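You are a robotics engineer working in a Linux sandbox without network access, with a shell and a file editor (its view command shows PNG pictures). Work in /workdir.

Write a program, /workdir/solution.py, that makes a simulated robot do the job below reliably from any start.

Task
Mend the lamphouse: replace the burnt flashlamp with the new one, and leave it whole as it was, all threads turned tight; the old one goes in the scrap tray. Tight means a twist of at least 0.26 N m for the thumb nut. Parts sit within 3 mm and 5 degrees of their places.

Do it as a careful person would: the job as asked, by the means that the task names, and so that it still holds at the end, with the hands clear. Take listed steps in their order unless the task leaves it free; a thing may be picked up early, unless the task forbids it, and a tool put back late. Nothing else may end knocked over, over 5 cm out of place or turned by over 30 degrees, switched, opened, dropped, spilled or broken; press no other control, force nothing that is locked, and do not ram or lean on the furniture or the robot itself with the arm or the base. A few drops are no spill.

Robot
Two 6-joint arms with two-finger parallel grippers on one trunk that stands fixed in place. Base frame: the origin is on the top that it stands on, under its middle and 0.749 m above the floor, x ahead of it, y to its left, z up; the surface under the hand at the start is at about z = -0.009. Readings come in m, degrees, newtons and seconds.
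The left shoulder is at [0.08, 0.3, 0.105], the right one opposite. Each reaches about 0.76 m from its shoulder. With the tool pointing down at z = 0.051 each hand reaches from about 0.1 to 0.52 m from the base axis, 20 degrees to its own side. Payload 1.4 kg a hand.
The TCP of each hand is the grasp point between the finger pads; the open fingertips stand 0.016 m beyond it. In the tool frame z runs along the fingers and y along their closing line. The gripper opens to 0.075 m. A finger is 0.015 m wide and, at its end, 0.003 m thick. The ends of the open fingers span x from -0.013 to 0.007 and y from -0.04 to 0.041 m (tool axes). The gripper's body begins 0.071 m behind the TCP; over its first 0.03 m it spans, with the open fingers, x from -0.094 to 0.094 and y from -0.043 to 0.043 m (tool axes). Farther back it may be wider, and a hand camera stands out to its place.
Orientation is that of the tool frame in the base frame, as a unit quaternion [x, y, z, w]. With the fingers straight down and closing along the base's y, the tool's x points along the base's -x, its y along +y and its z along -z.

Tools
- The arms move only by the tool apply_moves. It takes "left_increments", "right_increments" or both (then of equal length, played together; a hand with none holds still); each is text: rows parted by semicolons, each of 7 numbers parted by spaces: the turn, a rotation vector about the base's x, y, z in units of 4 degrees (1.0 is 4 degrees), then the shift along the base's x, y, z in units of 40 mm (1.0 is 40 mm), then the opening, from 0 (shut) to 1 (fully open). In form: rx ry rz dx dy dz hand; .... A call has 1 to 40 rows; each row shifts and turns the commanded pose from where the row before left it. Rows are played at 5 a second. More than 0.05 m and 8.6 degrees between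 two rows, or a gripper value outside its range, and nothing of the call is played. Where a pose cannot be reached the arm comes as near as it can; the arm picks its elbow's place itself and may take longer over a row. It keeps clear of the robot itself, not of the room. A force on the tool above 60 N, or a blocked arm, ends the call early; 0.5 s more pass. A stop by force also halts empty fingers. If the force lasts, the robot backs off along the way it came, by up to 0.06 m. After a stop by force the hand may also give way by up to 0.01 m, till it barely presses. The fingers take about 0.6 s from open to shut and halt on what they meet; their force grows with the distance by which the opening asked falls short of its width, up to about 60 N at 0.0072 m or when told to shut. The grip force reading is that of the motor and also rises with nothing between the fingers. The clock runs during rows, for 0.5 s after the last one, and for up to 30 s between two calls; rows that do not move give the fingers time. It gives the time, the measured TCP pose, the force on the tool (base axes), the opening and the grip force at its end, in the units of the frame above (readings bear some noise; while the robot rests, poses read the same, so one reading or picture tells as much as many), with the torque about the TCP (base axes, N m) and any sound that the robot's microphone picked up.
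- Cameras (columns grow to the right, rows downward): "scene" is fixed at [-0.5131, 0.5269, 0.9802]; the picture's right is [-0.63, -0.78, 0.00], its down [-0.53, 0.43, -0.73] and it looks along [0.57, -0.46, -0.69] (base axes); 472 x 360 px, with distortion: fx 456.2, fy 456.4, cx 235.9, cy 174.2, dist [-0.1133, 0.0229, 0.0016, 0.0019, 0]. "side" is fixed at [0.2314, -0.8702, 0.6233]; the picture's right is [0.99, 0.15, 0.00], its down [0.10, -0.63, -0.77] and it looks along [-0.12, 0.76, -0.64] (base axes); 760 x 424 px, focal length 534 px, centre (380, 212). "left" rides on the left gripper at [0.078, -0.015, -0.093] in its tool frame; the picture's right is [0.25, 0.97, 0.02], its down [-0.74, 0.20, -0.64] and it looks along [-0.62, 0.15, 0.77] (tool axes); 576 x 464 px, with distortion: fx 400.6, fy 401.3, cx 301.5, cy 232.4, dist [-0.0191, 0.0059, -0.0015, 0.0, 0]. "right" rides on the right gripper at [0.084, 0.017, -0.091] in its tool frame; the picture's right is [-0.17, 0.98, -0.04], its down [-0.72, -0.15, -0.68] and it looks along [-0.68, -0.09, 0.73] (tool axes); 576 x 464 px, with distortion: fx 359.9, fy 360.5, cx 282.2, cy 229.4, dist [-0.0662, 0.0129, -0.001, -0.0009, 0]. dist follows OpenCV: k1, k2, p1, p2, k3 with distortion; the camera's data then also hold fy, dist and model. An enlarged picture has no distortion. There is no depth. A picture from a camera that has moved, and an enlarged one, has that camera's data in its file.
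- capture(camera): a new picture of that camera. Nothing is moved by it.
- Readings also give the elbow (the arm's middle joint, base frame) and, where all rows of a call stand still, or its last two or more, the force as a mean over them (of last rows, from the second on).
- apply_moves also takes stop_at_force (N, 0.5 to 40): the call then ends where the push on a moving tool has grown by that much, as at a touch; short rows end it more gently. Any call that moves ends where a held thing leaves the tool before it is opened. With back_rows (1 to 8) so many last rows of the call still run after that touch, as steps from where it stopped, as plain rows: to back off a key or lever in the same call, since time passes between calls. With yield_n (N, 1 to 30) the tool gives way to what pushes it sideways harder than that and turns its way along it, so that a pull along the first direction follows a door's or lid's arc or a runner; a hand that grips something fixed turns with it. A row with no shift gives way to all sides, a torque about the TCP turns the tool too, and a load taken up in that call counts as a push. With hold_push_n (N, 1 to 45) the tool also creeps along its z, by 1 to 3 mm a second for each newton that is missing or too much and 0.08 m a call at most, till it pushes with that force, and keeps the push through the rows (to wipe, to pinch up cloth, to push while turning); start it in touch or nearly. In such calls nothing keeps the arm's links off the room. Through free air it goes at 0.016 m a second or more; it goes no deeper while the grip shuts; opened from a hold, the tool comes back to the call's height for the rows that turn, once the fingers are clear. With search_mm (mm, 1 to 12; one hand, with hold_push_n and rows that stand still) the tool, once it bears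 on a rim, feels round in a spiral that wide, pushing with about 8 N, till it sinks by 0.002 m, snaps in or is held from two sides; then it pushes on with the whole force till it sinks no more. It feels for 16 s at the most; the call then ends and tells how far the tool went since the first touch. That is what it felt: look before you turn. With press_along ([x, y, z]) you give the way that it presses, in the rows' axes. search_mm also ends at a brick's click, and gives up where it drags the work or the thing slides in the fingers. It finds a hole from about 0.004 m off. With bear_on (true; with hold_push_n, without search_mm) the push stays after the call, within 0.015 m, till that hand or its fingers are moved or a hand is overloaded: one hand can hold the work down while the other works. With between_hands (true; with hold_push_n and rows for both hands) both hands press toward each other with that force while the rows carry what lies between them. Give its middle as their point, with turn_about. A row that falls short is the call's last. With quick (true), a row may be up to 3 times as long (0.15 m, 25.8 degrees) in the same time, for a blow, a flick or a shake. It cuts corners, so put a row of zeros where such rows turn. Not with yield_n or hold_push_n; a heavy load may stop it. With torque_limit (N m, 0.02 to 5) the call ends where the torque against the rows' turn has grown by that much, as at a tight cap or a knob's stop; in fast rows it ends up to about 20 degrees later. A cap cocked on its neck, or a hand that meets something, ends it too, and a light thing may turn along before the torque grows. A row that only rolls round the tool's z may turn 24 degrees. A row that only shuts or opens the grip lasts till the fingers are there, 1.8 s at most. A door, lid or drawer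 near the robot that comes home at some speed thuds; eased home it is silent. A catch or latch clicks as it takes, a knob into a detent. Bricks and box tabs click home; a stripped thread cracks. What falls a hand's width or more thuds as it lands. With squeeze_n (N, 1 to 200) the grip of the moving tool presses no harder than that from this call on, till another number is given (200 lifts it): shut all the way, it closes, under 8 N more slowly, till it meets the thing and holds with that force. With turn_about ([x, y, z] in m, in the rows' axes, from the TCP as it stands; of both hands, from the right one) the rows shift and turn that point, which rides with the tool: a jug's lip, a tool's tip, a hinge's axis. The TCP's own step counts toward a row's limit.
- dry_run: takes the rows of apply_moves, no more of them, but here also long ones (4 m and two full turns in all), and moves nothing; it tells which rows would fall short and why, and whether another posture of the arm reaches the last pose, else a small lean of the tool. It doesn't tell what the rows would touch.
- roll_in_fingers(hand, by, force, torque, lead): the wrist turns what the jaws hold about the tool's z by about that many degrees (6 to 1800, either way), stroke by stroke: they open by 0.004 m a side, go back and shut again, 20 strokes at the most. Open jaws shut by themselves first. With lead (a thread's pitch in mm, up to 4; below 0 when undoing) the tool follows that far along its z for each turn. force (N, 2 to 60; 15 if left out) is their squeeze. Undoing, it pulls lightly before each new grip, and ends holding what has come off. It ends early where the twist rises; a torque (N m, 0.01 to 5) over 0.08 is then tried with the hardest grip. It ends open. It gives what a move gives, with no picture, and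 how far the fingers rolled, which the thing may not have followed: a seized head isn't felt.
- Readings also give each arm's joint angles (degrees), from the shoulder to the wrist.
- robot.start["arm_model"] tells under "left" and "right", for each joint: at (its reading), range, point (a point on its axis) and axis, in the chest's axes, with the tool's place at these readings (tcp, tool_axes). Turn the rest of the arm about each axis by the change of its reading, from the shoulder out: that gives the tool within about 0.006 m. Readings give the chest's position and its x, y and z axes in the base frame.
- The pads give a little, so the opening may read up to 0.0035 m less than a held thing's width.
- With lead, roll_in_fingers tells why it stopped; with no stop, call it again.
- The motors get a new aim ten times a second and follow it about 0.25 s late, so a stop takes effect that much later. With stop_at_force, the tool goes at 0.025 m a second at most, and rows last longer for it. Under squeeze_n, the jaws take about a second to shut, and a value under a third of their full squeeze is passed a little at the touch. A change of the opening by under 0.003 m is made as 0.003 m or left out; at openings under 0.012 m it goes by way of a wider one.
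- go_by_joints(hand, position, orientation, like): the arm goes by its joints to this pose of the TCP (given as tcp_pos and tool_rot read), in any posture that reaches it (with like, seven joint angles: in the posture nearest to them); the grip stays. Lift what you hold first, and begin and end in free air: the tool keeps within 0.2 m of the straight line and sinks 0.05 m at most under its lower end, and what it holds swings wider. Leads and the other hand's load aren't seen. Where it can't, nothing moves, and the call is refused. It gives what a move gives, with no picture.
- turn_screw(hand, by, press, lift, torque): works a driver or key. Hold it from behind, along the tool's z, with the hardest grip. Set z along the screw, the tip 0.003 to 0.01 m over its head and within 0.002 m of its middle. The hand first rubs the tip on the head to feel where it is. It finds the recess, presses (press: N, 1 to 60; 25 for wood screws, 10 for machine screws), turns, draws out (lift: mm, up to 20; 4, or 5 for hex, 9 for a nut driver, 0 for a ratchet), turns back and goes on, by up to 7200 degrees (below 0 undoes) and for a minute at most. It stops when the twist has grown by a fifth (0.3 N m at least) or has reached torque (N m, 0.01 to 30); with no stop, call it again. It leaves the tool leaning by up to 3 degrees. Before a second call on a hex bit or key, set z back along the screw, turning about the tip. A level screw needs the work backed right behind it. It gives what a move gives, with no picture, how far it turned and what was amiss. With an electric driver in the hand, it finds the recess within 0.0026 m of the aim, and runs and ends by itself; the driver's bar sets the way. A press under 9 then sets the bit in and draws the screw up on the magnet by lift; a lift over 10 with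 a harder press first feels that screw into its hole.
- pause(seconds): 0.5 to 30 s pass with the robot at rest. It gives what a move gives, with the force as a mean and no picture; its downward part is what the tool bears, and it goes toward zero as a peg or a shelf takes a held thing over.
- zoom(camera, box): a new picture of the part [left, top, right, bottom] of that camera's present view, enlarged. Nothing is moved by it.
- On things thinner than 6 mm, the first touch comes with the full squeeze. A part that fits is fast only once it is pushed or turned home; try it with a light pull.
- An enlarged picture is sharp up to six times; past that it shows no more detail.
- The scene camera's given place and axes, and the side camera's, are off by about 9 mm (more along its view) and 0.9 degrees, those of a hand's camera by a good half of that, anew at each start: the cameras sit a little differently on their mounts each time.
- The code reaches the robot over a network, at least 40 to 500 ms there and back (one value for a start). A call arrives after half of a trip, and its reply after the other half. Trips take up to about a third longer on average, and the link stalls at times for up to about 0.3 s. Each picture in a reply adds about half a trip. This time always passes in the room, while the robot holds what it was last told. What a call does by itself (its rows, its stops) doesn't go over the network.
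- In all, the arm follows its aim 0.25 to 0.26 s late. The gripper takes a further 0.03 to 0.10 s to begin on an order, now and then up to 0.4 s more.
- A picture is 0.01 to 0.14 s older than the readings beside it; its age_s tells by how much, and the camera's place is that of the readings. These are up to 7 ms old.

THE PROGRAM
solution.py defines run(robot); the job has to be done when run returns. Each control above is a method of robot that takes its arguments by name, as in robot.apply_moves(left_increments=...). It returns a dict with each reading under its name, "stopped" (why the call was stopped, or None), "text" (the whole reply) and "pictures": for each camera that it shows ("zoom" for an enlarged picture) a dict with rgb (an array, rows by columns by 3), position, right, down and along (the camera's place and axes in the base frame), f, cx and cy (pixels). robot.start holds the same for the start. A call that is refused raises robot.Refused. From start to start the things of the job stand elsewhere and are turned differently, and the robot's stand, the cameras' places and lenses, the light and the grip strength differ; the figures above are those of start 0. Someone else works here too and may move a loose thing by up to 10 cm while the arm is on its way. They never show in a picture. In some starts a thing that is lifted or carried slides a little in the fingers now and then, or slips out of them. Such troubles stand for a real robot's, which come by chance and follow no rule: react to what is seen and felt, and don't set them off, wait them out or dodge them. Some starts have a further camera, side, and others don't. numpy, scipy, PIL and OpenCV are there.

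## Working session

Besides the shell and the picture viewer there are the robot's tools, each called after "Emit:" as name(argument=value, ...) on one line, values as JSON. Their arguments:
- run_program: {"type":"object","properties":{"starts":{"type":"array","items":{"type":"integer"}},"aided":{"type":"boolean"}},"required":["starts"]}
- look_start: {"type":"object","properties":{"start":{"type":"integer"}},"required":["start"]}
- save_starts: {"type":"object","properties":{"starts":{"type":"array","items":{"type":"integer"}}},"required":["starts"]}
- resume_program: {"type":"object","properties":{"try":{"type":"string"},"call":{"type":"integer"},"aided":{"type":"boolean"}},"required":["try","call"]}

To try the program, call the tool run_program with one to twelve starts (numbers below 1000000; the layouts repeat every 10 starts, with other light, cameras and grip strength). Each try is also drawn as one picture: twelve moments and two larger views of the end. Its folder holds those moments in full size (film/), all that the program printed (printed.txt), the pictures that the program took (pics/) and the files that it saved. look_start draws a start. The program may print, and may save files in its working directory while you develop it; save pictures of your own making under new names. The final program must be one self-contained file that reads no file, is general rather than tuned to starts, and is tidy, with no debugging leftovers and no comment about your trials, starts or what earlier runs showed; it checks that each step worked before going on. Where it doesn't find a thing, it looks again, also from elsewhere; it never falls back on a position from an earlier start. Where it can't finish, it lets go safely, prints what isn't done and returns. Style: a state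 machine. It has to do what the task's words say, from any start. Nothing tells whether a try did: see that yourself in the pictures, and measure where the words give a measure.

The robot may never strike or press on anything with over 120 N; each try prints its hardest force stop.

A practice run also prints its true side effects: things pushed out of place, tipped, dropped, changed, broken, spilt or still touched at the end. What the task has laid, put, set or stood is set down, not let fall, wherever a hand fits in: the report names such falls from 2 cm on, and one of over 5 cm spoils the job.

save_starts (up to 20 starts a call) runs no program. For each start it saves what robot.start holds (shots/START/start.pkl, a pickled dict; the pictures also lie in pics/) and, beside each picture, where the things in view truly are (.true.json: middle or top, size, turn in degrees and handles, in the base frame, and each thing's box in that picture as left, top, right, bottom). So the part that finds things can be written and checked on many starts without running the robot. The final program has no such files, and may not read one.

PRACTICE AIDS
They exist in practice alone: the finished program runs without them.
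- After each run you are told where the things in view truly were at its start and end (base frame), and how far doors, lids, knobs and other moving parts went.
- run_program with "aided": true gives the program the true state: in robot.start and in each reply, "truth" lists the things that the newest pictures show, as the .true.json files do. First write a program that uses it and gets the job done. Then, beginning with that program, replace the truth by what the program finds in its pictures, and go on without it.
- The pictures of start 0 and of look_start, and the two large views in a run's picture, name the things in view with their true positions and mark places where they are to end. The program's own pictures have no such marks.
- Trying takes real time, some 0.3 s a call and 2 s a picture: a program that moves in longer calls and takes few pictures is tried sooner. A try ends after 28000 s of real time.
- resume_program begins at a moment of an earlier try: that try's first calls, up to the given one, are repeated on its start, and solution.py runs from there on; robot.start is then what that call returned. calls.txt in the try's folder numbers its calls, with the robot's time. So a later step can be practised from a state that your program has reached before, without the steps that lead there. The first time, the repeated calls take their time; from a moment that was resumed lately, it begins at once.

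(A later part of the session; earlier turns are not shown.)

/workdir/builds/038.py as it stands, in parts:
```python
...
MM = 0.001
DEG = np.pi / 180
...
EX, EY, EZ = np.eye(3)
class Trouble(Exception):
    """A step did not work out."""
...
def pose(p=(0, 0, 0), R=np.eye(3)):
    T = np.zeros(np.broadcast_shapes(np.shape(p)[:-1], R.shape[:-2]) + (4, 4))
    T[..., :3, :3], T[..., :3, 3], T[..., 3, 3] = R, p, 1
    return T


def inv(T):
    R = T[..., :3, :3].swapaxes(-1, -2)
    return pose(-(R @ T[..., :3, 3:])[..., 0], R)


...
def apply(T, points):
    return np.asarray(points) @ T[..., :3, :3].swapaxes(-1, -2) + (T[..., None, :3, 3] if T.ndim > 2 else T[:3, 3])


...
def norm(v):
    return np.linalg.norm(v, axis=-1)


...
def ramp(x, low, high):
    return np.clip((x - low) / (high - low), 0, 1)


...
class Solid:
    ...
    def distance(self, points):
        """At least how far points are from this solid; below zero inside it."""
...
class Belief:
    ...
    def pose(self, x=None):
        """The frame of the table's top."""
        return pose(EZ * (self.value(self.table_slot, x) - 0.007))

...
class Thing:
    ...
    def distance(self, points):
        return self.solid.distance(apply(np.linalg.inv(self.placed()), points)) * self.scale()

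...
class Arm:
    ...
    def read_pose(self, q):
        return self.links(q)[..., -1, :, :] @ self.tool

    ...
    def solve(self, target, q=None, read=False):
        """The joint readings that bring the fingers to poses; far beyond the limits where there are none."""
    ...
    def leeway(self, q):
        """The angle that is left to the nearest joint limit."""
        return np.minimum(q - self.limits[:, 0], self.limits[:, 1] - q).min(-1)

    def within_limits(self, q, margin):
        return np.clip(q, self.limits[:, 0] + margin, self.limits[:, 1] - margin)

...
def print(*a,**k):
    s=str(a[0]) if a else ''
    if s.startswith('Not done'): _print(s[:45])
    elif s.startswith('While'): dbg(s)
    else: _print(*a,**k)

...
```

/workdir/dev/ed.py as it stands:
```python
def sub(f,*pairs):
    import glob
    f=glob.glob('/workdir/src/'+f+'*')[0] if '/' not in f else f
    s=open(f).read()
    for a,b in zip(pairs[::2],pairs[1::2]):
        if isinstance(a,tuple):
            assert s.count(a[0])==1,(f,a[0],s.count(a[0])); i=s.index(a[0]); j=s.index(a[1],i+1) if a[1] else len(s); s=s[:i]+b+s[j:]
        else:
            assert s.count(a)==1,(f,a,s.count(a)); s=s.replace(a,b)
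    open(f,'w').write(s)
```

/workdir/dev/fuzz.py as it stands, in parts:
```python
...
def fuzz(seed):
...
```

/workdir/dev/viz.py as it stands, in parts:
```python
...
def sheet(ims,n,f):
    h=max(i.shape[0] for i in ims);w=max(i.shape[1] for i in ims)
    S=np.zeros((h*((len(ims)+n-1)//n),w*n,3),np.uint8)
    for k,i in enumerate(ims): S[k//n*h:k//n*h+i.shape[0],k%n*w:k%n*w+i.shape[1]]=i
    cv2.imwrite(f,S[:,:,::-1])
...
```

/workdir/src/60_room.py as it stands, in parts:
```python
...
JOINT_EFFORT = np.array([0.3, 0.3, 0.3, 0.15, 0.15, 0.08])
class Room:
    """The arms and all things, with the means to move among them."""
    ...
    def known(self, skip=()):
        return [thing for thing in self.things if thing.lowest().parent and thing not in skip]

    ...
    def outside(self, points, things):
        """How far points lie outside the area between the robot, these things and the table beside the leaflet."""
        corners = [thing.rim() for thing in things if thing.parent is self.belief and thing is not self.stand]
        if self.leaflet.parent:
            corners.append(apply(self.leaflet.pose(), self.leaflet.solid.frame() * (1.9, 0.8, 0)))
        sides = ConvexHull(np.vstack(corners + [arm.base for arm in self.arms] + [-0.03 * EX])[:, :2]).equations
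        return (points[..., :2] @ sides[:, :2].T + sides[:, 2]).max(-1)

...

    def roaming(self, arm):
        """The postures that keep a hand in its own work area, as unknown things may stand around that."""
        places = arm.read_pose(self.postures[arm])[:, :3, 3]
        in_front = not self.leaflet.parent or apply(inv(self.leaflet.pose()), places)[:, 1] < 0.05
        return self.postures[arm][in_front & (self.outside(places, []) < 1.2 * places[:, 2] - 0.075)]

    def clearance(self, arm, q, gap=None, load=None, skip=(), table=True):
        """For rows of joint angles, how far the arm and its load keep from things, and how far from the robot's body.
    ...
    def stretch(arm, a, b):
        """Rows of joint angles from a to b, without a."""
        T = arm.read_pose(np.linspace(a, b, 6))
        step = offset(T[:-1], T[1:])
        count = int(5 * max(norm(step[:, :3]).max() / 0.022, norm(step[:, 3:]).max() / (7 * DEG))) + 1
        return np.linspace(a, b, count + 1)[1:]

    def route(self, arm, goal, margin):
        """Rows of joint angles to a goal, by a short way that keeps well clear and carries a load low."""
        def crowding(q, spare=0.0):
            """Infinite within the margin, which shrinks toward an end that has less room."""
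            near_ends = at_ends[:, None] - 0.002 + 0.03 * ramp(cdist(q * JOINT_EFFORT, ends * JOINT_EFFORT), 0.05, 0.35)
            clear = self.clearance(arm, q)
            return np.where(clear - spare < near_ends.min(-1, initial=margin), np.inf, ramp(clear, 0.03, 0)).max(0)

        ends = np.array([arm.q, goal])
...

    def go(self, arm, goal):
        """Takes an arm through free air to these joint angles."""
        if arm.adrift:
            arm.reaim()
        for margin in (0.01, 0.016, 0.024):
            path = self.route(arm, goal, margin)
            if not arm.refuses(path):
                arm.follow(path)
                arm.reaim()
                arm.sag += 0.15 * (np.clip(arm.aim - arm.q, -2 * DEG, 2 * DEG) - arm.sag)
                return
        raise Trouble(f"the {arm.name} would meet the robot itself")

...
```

```bash
cd /workdir
cat > dev/t31.py <<'E'
# exposure of carried loads: height and share of the way above things
from fuzz import *
import fuzz as F
ST={}; rt0=Room.route; PATHS=[]
def rt(s,arm,goal,margin):
    t0=time.time(); p=rt0(s,arm,goal,margin); dt=time.time()-t0
    if arm.held:
        T=arm.pose(q=p)@inv(arm.pose()); rim=apply(T,arm.held.rim(.02)); z0=s.belief.pose()[2,3]; h=rim[...,2].min(1)-z0
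        foot=(rim*(1,1,0)+(z0+.004)*EZ).reshape(-1,3); over=np.min([t.distance(foot) for t in s.known([arm.held])],0).reshape(len(p),-1).min(1)<0
        c=s.clearance(arm,p); key=arm.held.name.split()[-1]+(' off' if s.body.distance(arm.held.rim()).min()<.03 else ' on')
        ST.setdefault(key,[]).append([len(p),h.mean()/MM,h.max()/MM,over.mean()*100,over.sum(),h[2:5].mean()/MM,over[2:5].mean()*100,c[0,3:-1].min(initial=1)/MM,c[1].min()/MM,dt])
        PATHS.append((key,apply(T,arm.held.pose()[None,:3,3])[:,0],[t.rim() for t in s.known([arm.held])]))
    return p
Room.route=rt
if __name__=='__main__':
    ims=[]
    for s in range(*map(int,sys.argv[1:])):
        PATHS.clear(); out=io.StringIO()
        with contextlib.redirect_stdout(out): fuzz(s)
        if 'FAIL' in out.getvalue() or out.getvalue().split('|')[1].strip(): print(out.getvalue()[:300].strip())
    print('          rows  hmean hmax over% nover h3-5 over3-5 clear robot cpu | worst clear, robot, cpu, rows')
    for k,v in sorted(ST.items()): v=np.array(v); print('%-13s'%k,' '.join('%5.0f'%x for x in np.nanmean(v,0)[:-1]),'%4.1f'%v[:,-1].mean(),'| %.0f %.0f %.1f %d'%(v[:,7].min(),v[:,8].min(),v[:,9].max(),v[:,0].max()))
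E
cat > /tmp/e.py <<'E'
exec(open('/workdir/dev/ed.py').read())
s=open('/workdir/src/60_room.py').read()
a=s.index('    def route(self, arm, goal, margin):'); b=s.index('    def go(self, arm, goal):')
s=s[:a]+'''    def byways(self, arm, ends, count=500):
        """Postures to pass between two ends: above these, all over the table, and for a load beside the direct way."""
        random = self.belief.random
        near, shifts = np.tile(ends, (3, 1)), np.outer(np.repeat([0.02, 0.045, 0.08], 2), EZ)
        if arm.held:
            near = np.vstack([near, ends[0] + np.outer(random.beta(0.4, 0.4, count), ends[1] - ends[0])])
            shifts = np.vstack([shifts, random.normal(0, (0.06, 0.06, 0.02), (count, 3))])
        q = arm.solve(pose(shifts) @ arm.pose(q=near), near)
        usable = (arm.leeway(q) > -15 * DEG) & (self.at_home(arm, q) | ~shifts[:, :2].any(1))
        return np.vstack([arm.within_limits(q[usable], 2 * DEG), random.permutation(self.roaming(arm))[:700]])

    def peril(self, arm, q):
        """For rows of joint angles, how bad a fall of the load would be: the deeper the worse, most so onto things."""
        if not arm.held:
            return np.zeros(len(q))
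        rim = apply(inv(self.belief.pose()) @ arm.pose(q=q) @ inv(arm.pose()), arm.held.rim(0.04))
        below = apply(self.belief.pose(), rim.reshape(-1, 3) * (1, 1, 0) + 0.004 * EZ)
        apart = np.min([thing.distance(below).reshape(len(q), -1) for thing in self.known([arm.held])], (0, 2))
        return np.maximum(rim[..., 2].min(1) / 0.04, 1) * (1 + 2 * ramp(apart, 0.02, 0)) - 1

    def route(self, arm, goal, margin):
        """Rows of joint angles to a goal, by a short way that keeps well clear and puts a load in little peril."""
        def crowding(q, spare=0.0):
            """Infinite within the margin, which shrinks toward an end that has less room."""
            near_ends = at_ends[:, None] - 0.002 + 0.03 * ramp(cdist(q * JOINT_EFFORT, ends * JOINT_EFFORT), 0.05, 0.35)
            clear = self.clearance(arm, q)
            return np.where(clear - spare < near_ends.min(-1, initial=margin), np.inf, 4 * ramp(clear, 0.03, 0)).max(0)

        ends = np.array([arm.q, goal])
        at_ends = self.clearance(arm, ends)
        if at_ends[0, 1] < -0.003:
            raise Trouble(f"there is no room for the {arm.name}")
        nodes = self.byways(arm, ends)
        nodes = np.vstack([ends, nodes[np.isfinite(crowding(nodes, 0.004))]])
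        length, toll = cdist(nodes * JOINT_EFFORT, nodes * JOINT_EFFORT) + 1e-9, self.peril(arm, nodes) + crowding(nodes)
        cost = length * (1 + (toll + toll[:, None]) / 2) + 0.03
        checked = np.eye(len(nodes), dtype=bool)
        for attempt in range(400):
            if attempt == 40:
                cost[(length > 0.22) & ~checked] = np.inf
            hoped, before = dijkstra(cost, indices=1, return_predecessors=True)
            way = [0]
            while way[-1] > 1 or len(way) == 1:
                way.append(before[way[-1]])
            if way[-1] < 0:
                break
            legs = {(a, b): self.stretch(arm, nodes[a], nodes[b]) for a, b in zip(way, way[1:])}
            for (a, b), rows in legs.items():
                if not checked[a, b]:
                    q = np.linspace(nodes[a], nodes[b], 2 * len(rows) + 1)
                    cost[a, b] = cost[b, a] = length[a, b] * (1 + self.peril(arm, q) + crowding(q)).mean() + 0.03
                    checked[a, b] = checked[b, a] = True
            if sum(cost[leg] for leg in legs) < hoped[0] * (1.001 + (attempt / 150) ** 2):
                return np.vstack(list(legs.values()))
        raise Trouble(f"there is no free way for the {arm.name}")

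'''+s[b:]
open('/workdir/src/60_room.py','w').write(s)
sub('60','''    def roaming(self, arm):
        """The postures that keep a hand in its own work area, as unknown things may stand around that."""
        places = arm.read_pose(self.postures[arm])[:, :3, 3]
        in_front = not self.leaflet.parent or apply(inv(self.leaflet.pose()), places)[:, 1] < 0.05
        return self.postures[arm][in_front & (self.outside(places, []) < 1.2 * places[:, 2] - 0.075)]
''','''    def at_home(self, arm, q):
        """Whether rows of joint angles keep a hand in its own work area, as unknown things may stand around that."""
        places = arm.read_pose(q)[:, :3, 3]
        in_front = not self.leaflet.parent or apply(inv(self.leaflet.pose()), places)[:, 1] < 0.05
        return in_front & (self.outside(places, []) < 1.2 * places[:, 2] - 0.075)

    def roaming(self, arm):
        return self.postures[arm][self.at_home(arm, self.postures[arm])]
''')
E
python3 /tmp/e.py; cd dev; (SRC=src_v6 python3 t31.py 0 10 1 > /tmp/a 2>&1 &  timeout 560 python3 t31.py 0 10 1 > /tmp/b 2>&1; wait); cat /tmp/a /tmp/b
```

```text
          rows  hmean hmax over% nover h3-5 over3-5 clear robot cpu | worst clear, robot, cpu, rows
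flashlamp off    21    86   105    61    14    87    83    27    39  0.7 | 20 33 1.2 29
flashlamp on     25    95   125    88    22    66    97    24    31  0.9 | 9 23 1.5 35
hood off         25    99   131    75    20    92    72    24    34  1.3 | 11 13 3.2 37
hood on          23   105   147    76    18    66    33    22    39  1.3 | 17 18 2.9 29
nut off          24    95   125    45    11   107    68    26    37  0.7 | 18 24 1.3 39
nut on           27    99   126    45    12    60     7    27    41  0.8 | 21 20 1.5 40
plate off        25   111   144    81    21   115    82    25    37  1.3 | 17 23 2.5 38
plate on         32   106   137    84    27    61    62    22    39  1.4 | 15 31 2.0 40
          rows  hmean hmax over% nover h3-5 over3-5 clear robot cpu | worst clear, robot, cpu, rows
flashlamp off    22    57    65    43    10    57    50    20    36  1.0 | 10 23 1.6 32
flashlamp on     29    66   104    64    19    52    67    18    29  1.5 | 12 13 2.5 43
hood off         23    58    82    46    12    60    52    16    30  1.4 | 10 15 4.3 43
hood on          29    62    93    56    18    44    24    15    41  1.5 | 11 22 2.9 39
nut off          23    72   106    25     5    90    52    19    36  1.3 | 10 19 2.8 41
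nut on           31    75   116    20     6    46     2    19    36  1.5 | 12 12 4.1 51
plate off        25    78   110    69    18    92    82    15    37  1.8 | 12 22 2.9 42
plate on         31    75   103    72    22    45    14    14    37  1.6 | 10 23 2.3 39
```

```bash
cd /workdir; cat > /tmp/e.py <<'E'
exec(open('/workdir/dev/ed.py').read())
sub('60','''            return np.where(clear - spare < near_ends.min(-1, initial=margin), np.inf, 4 * ramp(clear, 0.03, 0)).max(0)
''','''            toll = 4 * ramp(clear, 0.03, 0) + 4 * ramp(clear - near_ends.min(-1, initial=0.024), 0, -0.008)
            return np.where(clear - spare < near_ends.min(-1, initial=margin), np.inf, toll).max(0)
''')
E
python3 /tmp/e.py; cat >> dev/t31.py <<'E'
E
python3 - <<'E'
s=open('/workdir/dev/t31.py').read()
s=s.replace("    print('          rows","""        im=np.full((220,420,3),255,np.uint8); px=lambda p:np.int32(np.stack([(.55-p[...,1])*400,(.52-p[...,0])*400],-1))
        for key,p,rims in PATHS:
            if key=='hood on':
                for r in rims[1:]: cv2.polylines(im,[cv2.convexHull(px(r))],True,(0,0,0))
            if key in('hood off','plate off'):
                cv2.polylines(im,[px(p)],False,(255,120,0) if 'plate' in key else (0,150,0))
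                for v in p: cv2.circle(im,tuple(px(v).tolist()),max(1,int((v[2]-.03)/.02)+1),(255,120,0) if 'plate' in key else (0,150,0))
        for c in((0,0),(.06,.3),(.06,-.3)): cv2.circle(im,tuple(px(np.array(c)).tolist()),18,(0,0,0))
        ims.append(im)
    sheet(ims,3,'/workdir/view/m.png')
    print('          rows""")
open('/workdir/dev/t31.py','w').write(s)
E
cd dev; rm -f ../view/m.png; timeout 560 python3 t31.py 0 9 1 2>&1 | tail -n 12
```

```text
          rows  hmean hmax over% nover h3-5 over3-5 clear robot cpu | worst clear, robot, cpu, rows
flashlamp off    22    59    67    39     9    58    48    23    38  0.7 | 17 23 1.0 34
flashlamp on     30    68   105    62    19    51    85    19    27  1.1 | 13 13 1.9 43
hood off         23    62    83    51    13    63    61    18    33  1.1 | 12 22 3.7 41
hood on          28    66    97    58    18    44    24    15    40  1.2 | 11 22 2.4 38
nut off          24    71   106    22     5    90    47    21    35  1.2 | 13 19 3.1 43
nut on           30    77   114    22     6    47     2    20    37  1.2 | 12 16 2.8 49
plate off        24    81   109    69    17    90    83    15    37  1.3 | 10 22 2.3 41
plate on         32    79   106    71    22    47    17    14    36  1.2 | 10 23 1.6 39
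```

View /workdir/view/m.png

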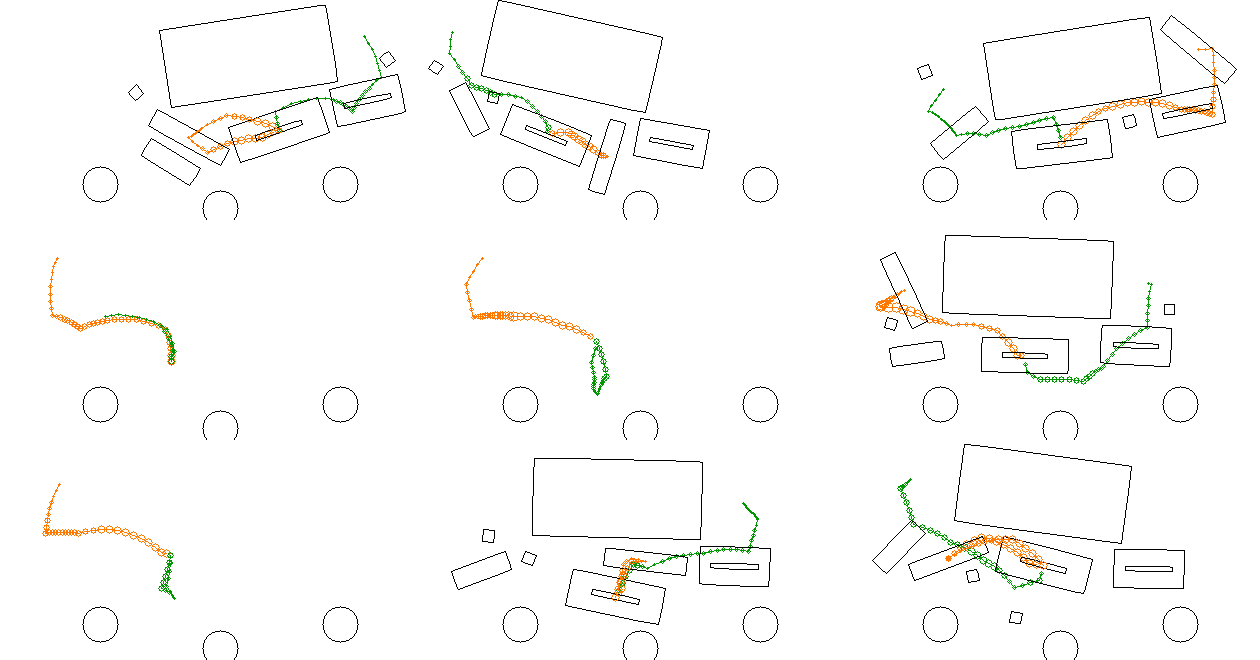

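```bash
cd /workdir; cat > /tmp/e.py <<'E'
exec(open('/workdir/dev/ed.py').read())
sub('60','''            toll = 4 * ramp(clear, 0.03, 0) + 4 * ramp(clear - near_ends.min(-1, initial=0.024), 0, -0.008)
            return np.where(clear - spare < near_ends.min(-1, initial=margin), np.inf, toll).max(0)
''','''            return np.where(clear - spare < near_ends.min(-1, initial=margin), np.inf, 14 * ramp(clear, 0.03, 0)).max(0)
''','''        length, toll = cdist(nodes * JOINT_EFFORT, nodes * JOINT_EFFORT) + 1e-9, self.peril(arm, nodes) + crowding(nodes)
''','''        length = cdist(nodes * JOINT_EFFORT, nodes * JOINT_EFFORT) + 1e-9
        toll = self.peril(arm, nodes) + crowding(nodes)
''')
E
python3 /tmp/e.py; cd dev; (timeout 560 python3 t31.py 0 10 1 > /tmp/a 2>&1 &  timeout 560 python3 t31.py 10 20 1 > /tmp/b 2>&1; wait); tail -n 12 /tmp/a; tail -n 12 /tmp/b
```

```text
          rows  hmean hmax over% nover h3-5 over3-5 clear robot cpu | worst clear, robot, cpu, rows
flashlamp off    25    66    80    42    12    69    60    27    36  1.0 | 24 25 1.4 37
flashlamp on     30    73   108    69    21    55    93    21    30  1.2 | 6 19 1.5 43
hood off         25    69    96    49    13    72    55    20    33  1.2 | 12 22 2.9 42
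hood on          32    67    98    54    19    42     0    15    37  1.2 | 12 16 2.1 41
nut off          25    78   116    26     6   104    59    24    34  1.3 | 11 19 2.5 45
nut on           33    79   118    20     7    46     2    24    36  1.2 | 16 16 1.9 57
plate off        26    86   118    68    18   102    77    15    38  1.3 | 10 25 2.5 43
plate on         32    87   121    70    23    53    14    22    38  1.2 | 19 25 1.6 40
          rows  hmean hmax over% nover h3-5 over3-5 clear robot cpu | worst clear, robot, cpu, rows
flashlamp off    23    67    82    32     8    75    53    27    36  1.0 | 24 23 1.6 35
flashlamp on     29    70   104    57    17    52    70    21    29  1.1 | 13 22 1.7 38
hood off         24    75    96    55    15    68    51    21    30  1.1 | 14 11 1.8 47
hood on          32    77   112    56    19    55    13    18    32  1.4 | 15 21 1.7 41
nut off          26    78   114    23     6    94    45    26    34  1.2 | 17 11 2.0 46
nut on           30    77   117    27     7    50     2    25    39  1.1 | 13 27 1.7 55
plate off        33    84   118    67    22   109   100    19    33  1.5 | 12 14 2.0 43
plate on         36    78   122    65    24    51    20    19    36  1.4 | 11 14 1.9 47
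```

```bash
cd /workdir/dev; cat > t32.py <<'E'
from fuzz import *
rt0=Room.route
def rt(s,arm,goal,margin):
    p=rt0(s,arm,goal,margin)
    if arm.held in (s.hood,s.plate,s.new_lamp):
        c=s.clearance(arm,p)[0]; d=np.cumsum(norm(np.diff(arm.pose(q=np.vstack([arm.q,p]))[:,:3,3],axis=0)))
        print(arm.held.name[-5:],'d5=%.0f'%(d[:5][-1]/MM),' '.join('%.0f'%v for v in np.minimum(c/MM,99)),file=sys.stderr)
    return p
Room.route=rt
for s in sys.argv[1:]: fuzz(int(s))
E
python3 t32.py 1 3 6 2>&1 | cut -c1-170
```

```text
plate d5=71 21 34 39 42 40 37 35 32 29 25 22 19 24 37 37 32 37 32
 hood d5=83 8 14 25 28 35 34 34 35 34 31 28 26 27 26 25 23 24 29 23 25 27 20 29 43 35 32
hlamp d5=64 31 31 30 30 30 30 26 31 35 40 42 46 44 42 41 37 33 22 23
 hood d5=93 28 31 31 36 40 33 42 36 44 49 43 38 33 32 29 31 33 38 38 39 40 40 37 31 16 13 15
plate d5=85 28 31 41 38 37 41 30 22 25 27 30 32 35 37 39 40 42 40 37 32 19
1 ok 19s low 8 harsh -1 slip 15 clamp plate->[128.  82.] | 
plate d5=88 25 20 15 20 32 39 40 39 40 36 34 33 34 35 31 29 27 28 29 33 26 21 19 17 29 46 49 46 44 42 39 36 36 35 31 31 22
 hood d5=94 9 17 27 41 41 37 38 36 33 33 33 32 29 23
hlamp d5=48 30 32 34 34 31 30 29 30 30 30 31 31 31 31 31 30 29 29 29 29 30 30 30 31 32 33 33 34 36 39 42 45 46 39 37 36 23 26
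 hood d5=94 22 27 30 29 35 29 24 18 13 12 13
plate d5=95 21 29 32 37 41 43 42 41 40 43 49 49 35 20 21 21 20 23 31 39 36 34 34 36 40 47 55 56 53 40 30 29 30 30 24 19
3 ok 22s low 9 harsh -0 slip 15 reflector hood->[278. 212.] | 
plate d5=90 18 31 33 35 37 39 41 40 37 33 31 30 30 31 33 25 18 12 10 17 22 26 46 66 62 62 61 54 46 38 33 36 30
 hood d5=88 11 16 28 41 48 61 52 37 31 29 23
hlamp d5=55 30 27 28 28 29 29 30 31 31 32 32 30 31 32 32 31 32 33 36 36 39 33 27 22 19 21 25 29 33 33 30 27 26
 hood d5=83 20 25 31 36 49 45 52 37 29 25 19 13
plate d5=88 23 37 38 40 40 35 35 31 35 39 36 36 34 28 39 37 38 43 49 45 42 37 33 30 29 27 23 21 21 22 24 28 33 38 37 35 31 27 24 19
6 ok 22s low 9 harsh 1 slip 15 clamp plate->[482. 450.] | 
```

```bash
cd /workdir; ls; ls src src_v6; wc -l src/* solution.py
```

```text
builds
cases
data
dev
pics
runs
shots
solution.py
src
src_v1
src_v2
src_v3
src_v4
src_v6
start0
view
src:
10_geometry.py
20_solids.py
25_shapes.py
30_vision.py
40_belief.py
50_arm.py
55_view.py
60_room.py
70_eyes.py
80_hands.py
85_spanner.py
90_job.py

src_v6:
10_geometry.py
20_solids.py
25_shapes.py
30_vision.py
40_belief.py
50_arm.py
55_view.py
60_room.py
70_eyes.py
80_hands.py
85_spanner.py
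90_job.py
   124 src/10_geometry.py
   137 src/20_solids.py
   157 src/25_shapes.py
   174 src/30_vision.py
   219 src/40_belief.py
   260 src/50_arm.py
    91 src/55_view.py
   222 src/60_room.py
   237 src/70_eyes.py
   436 src/80_hands.py
   209 src/85_spanner.py
   195 src/90_job.py
  2439 solution.py
  4900 total
```

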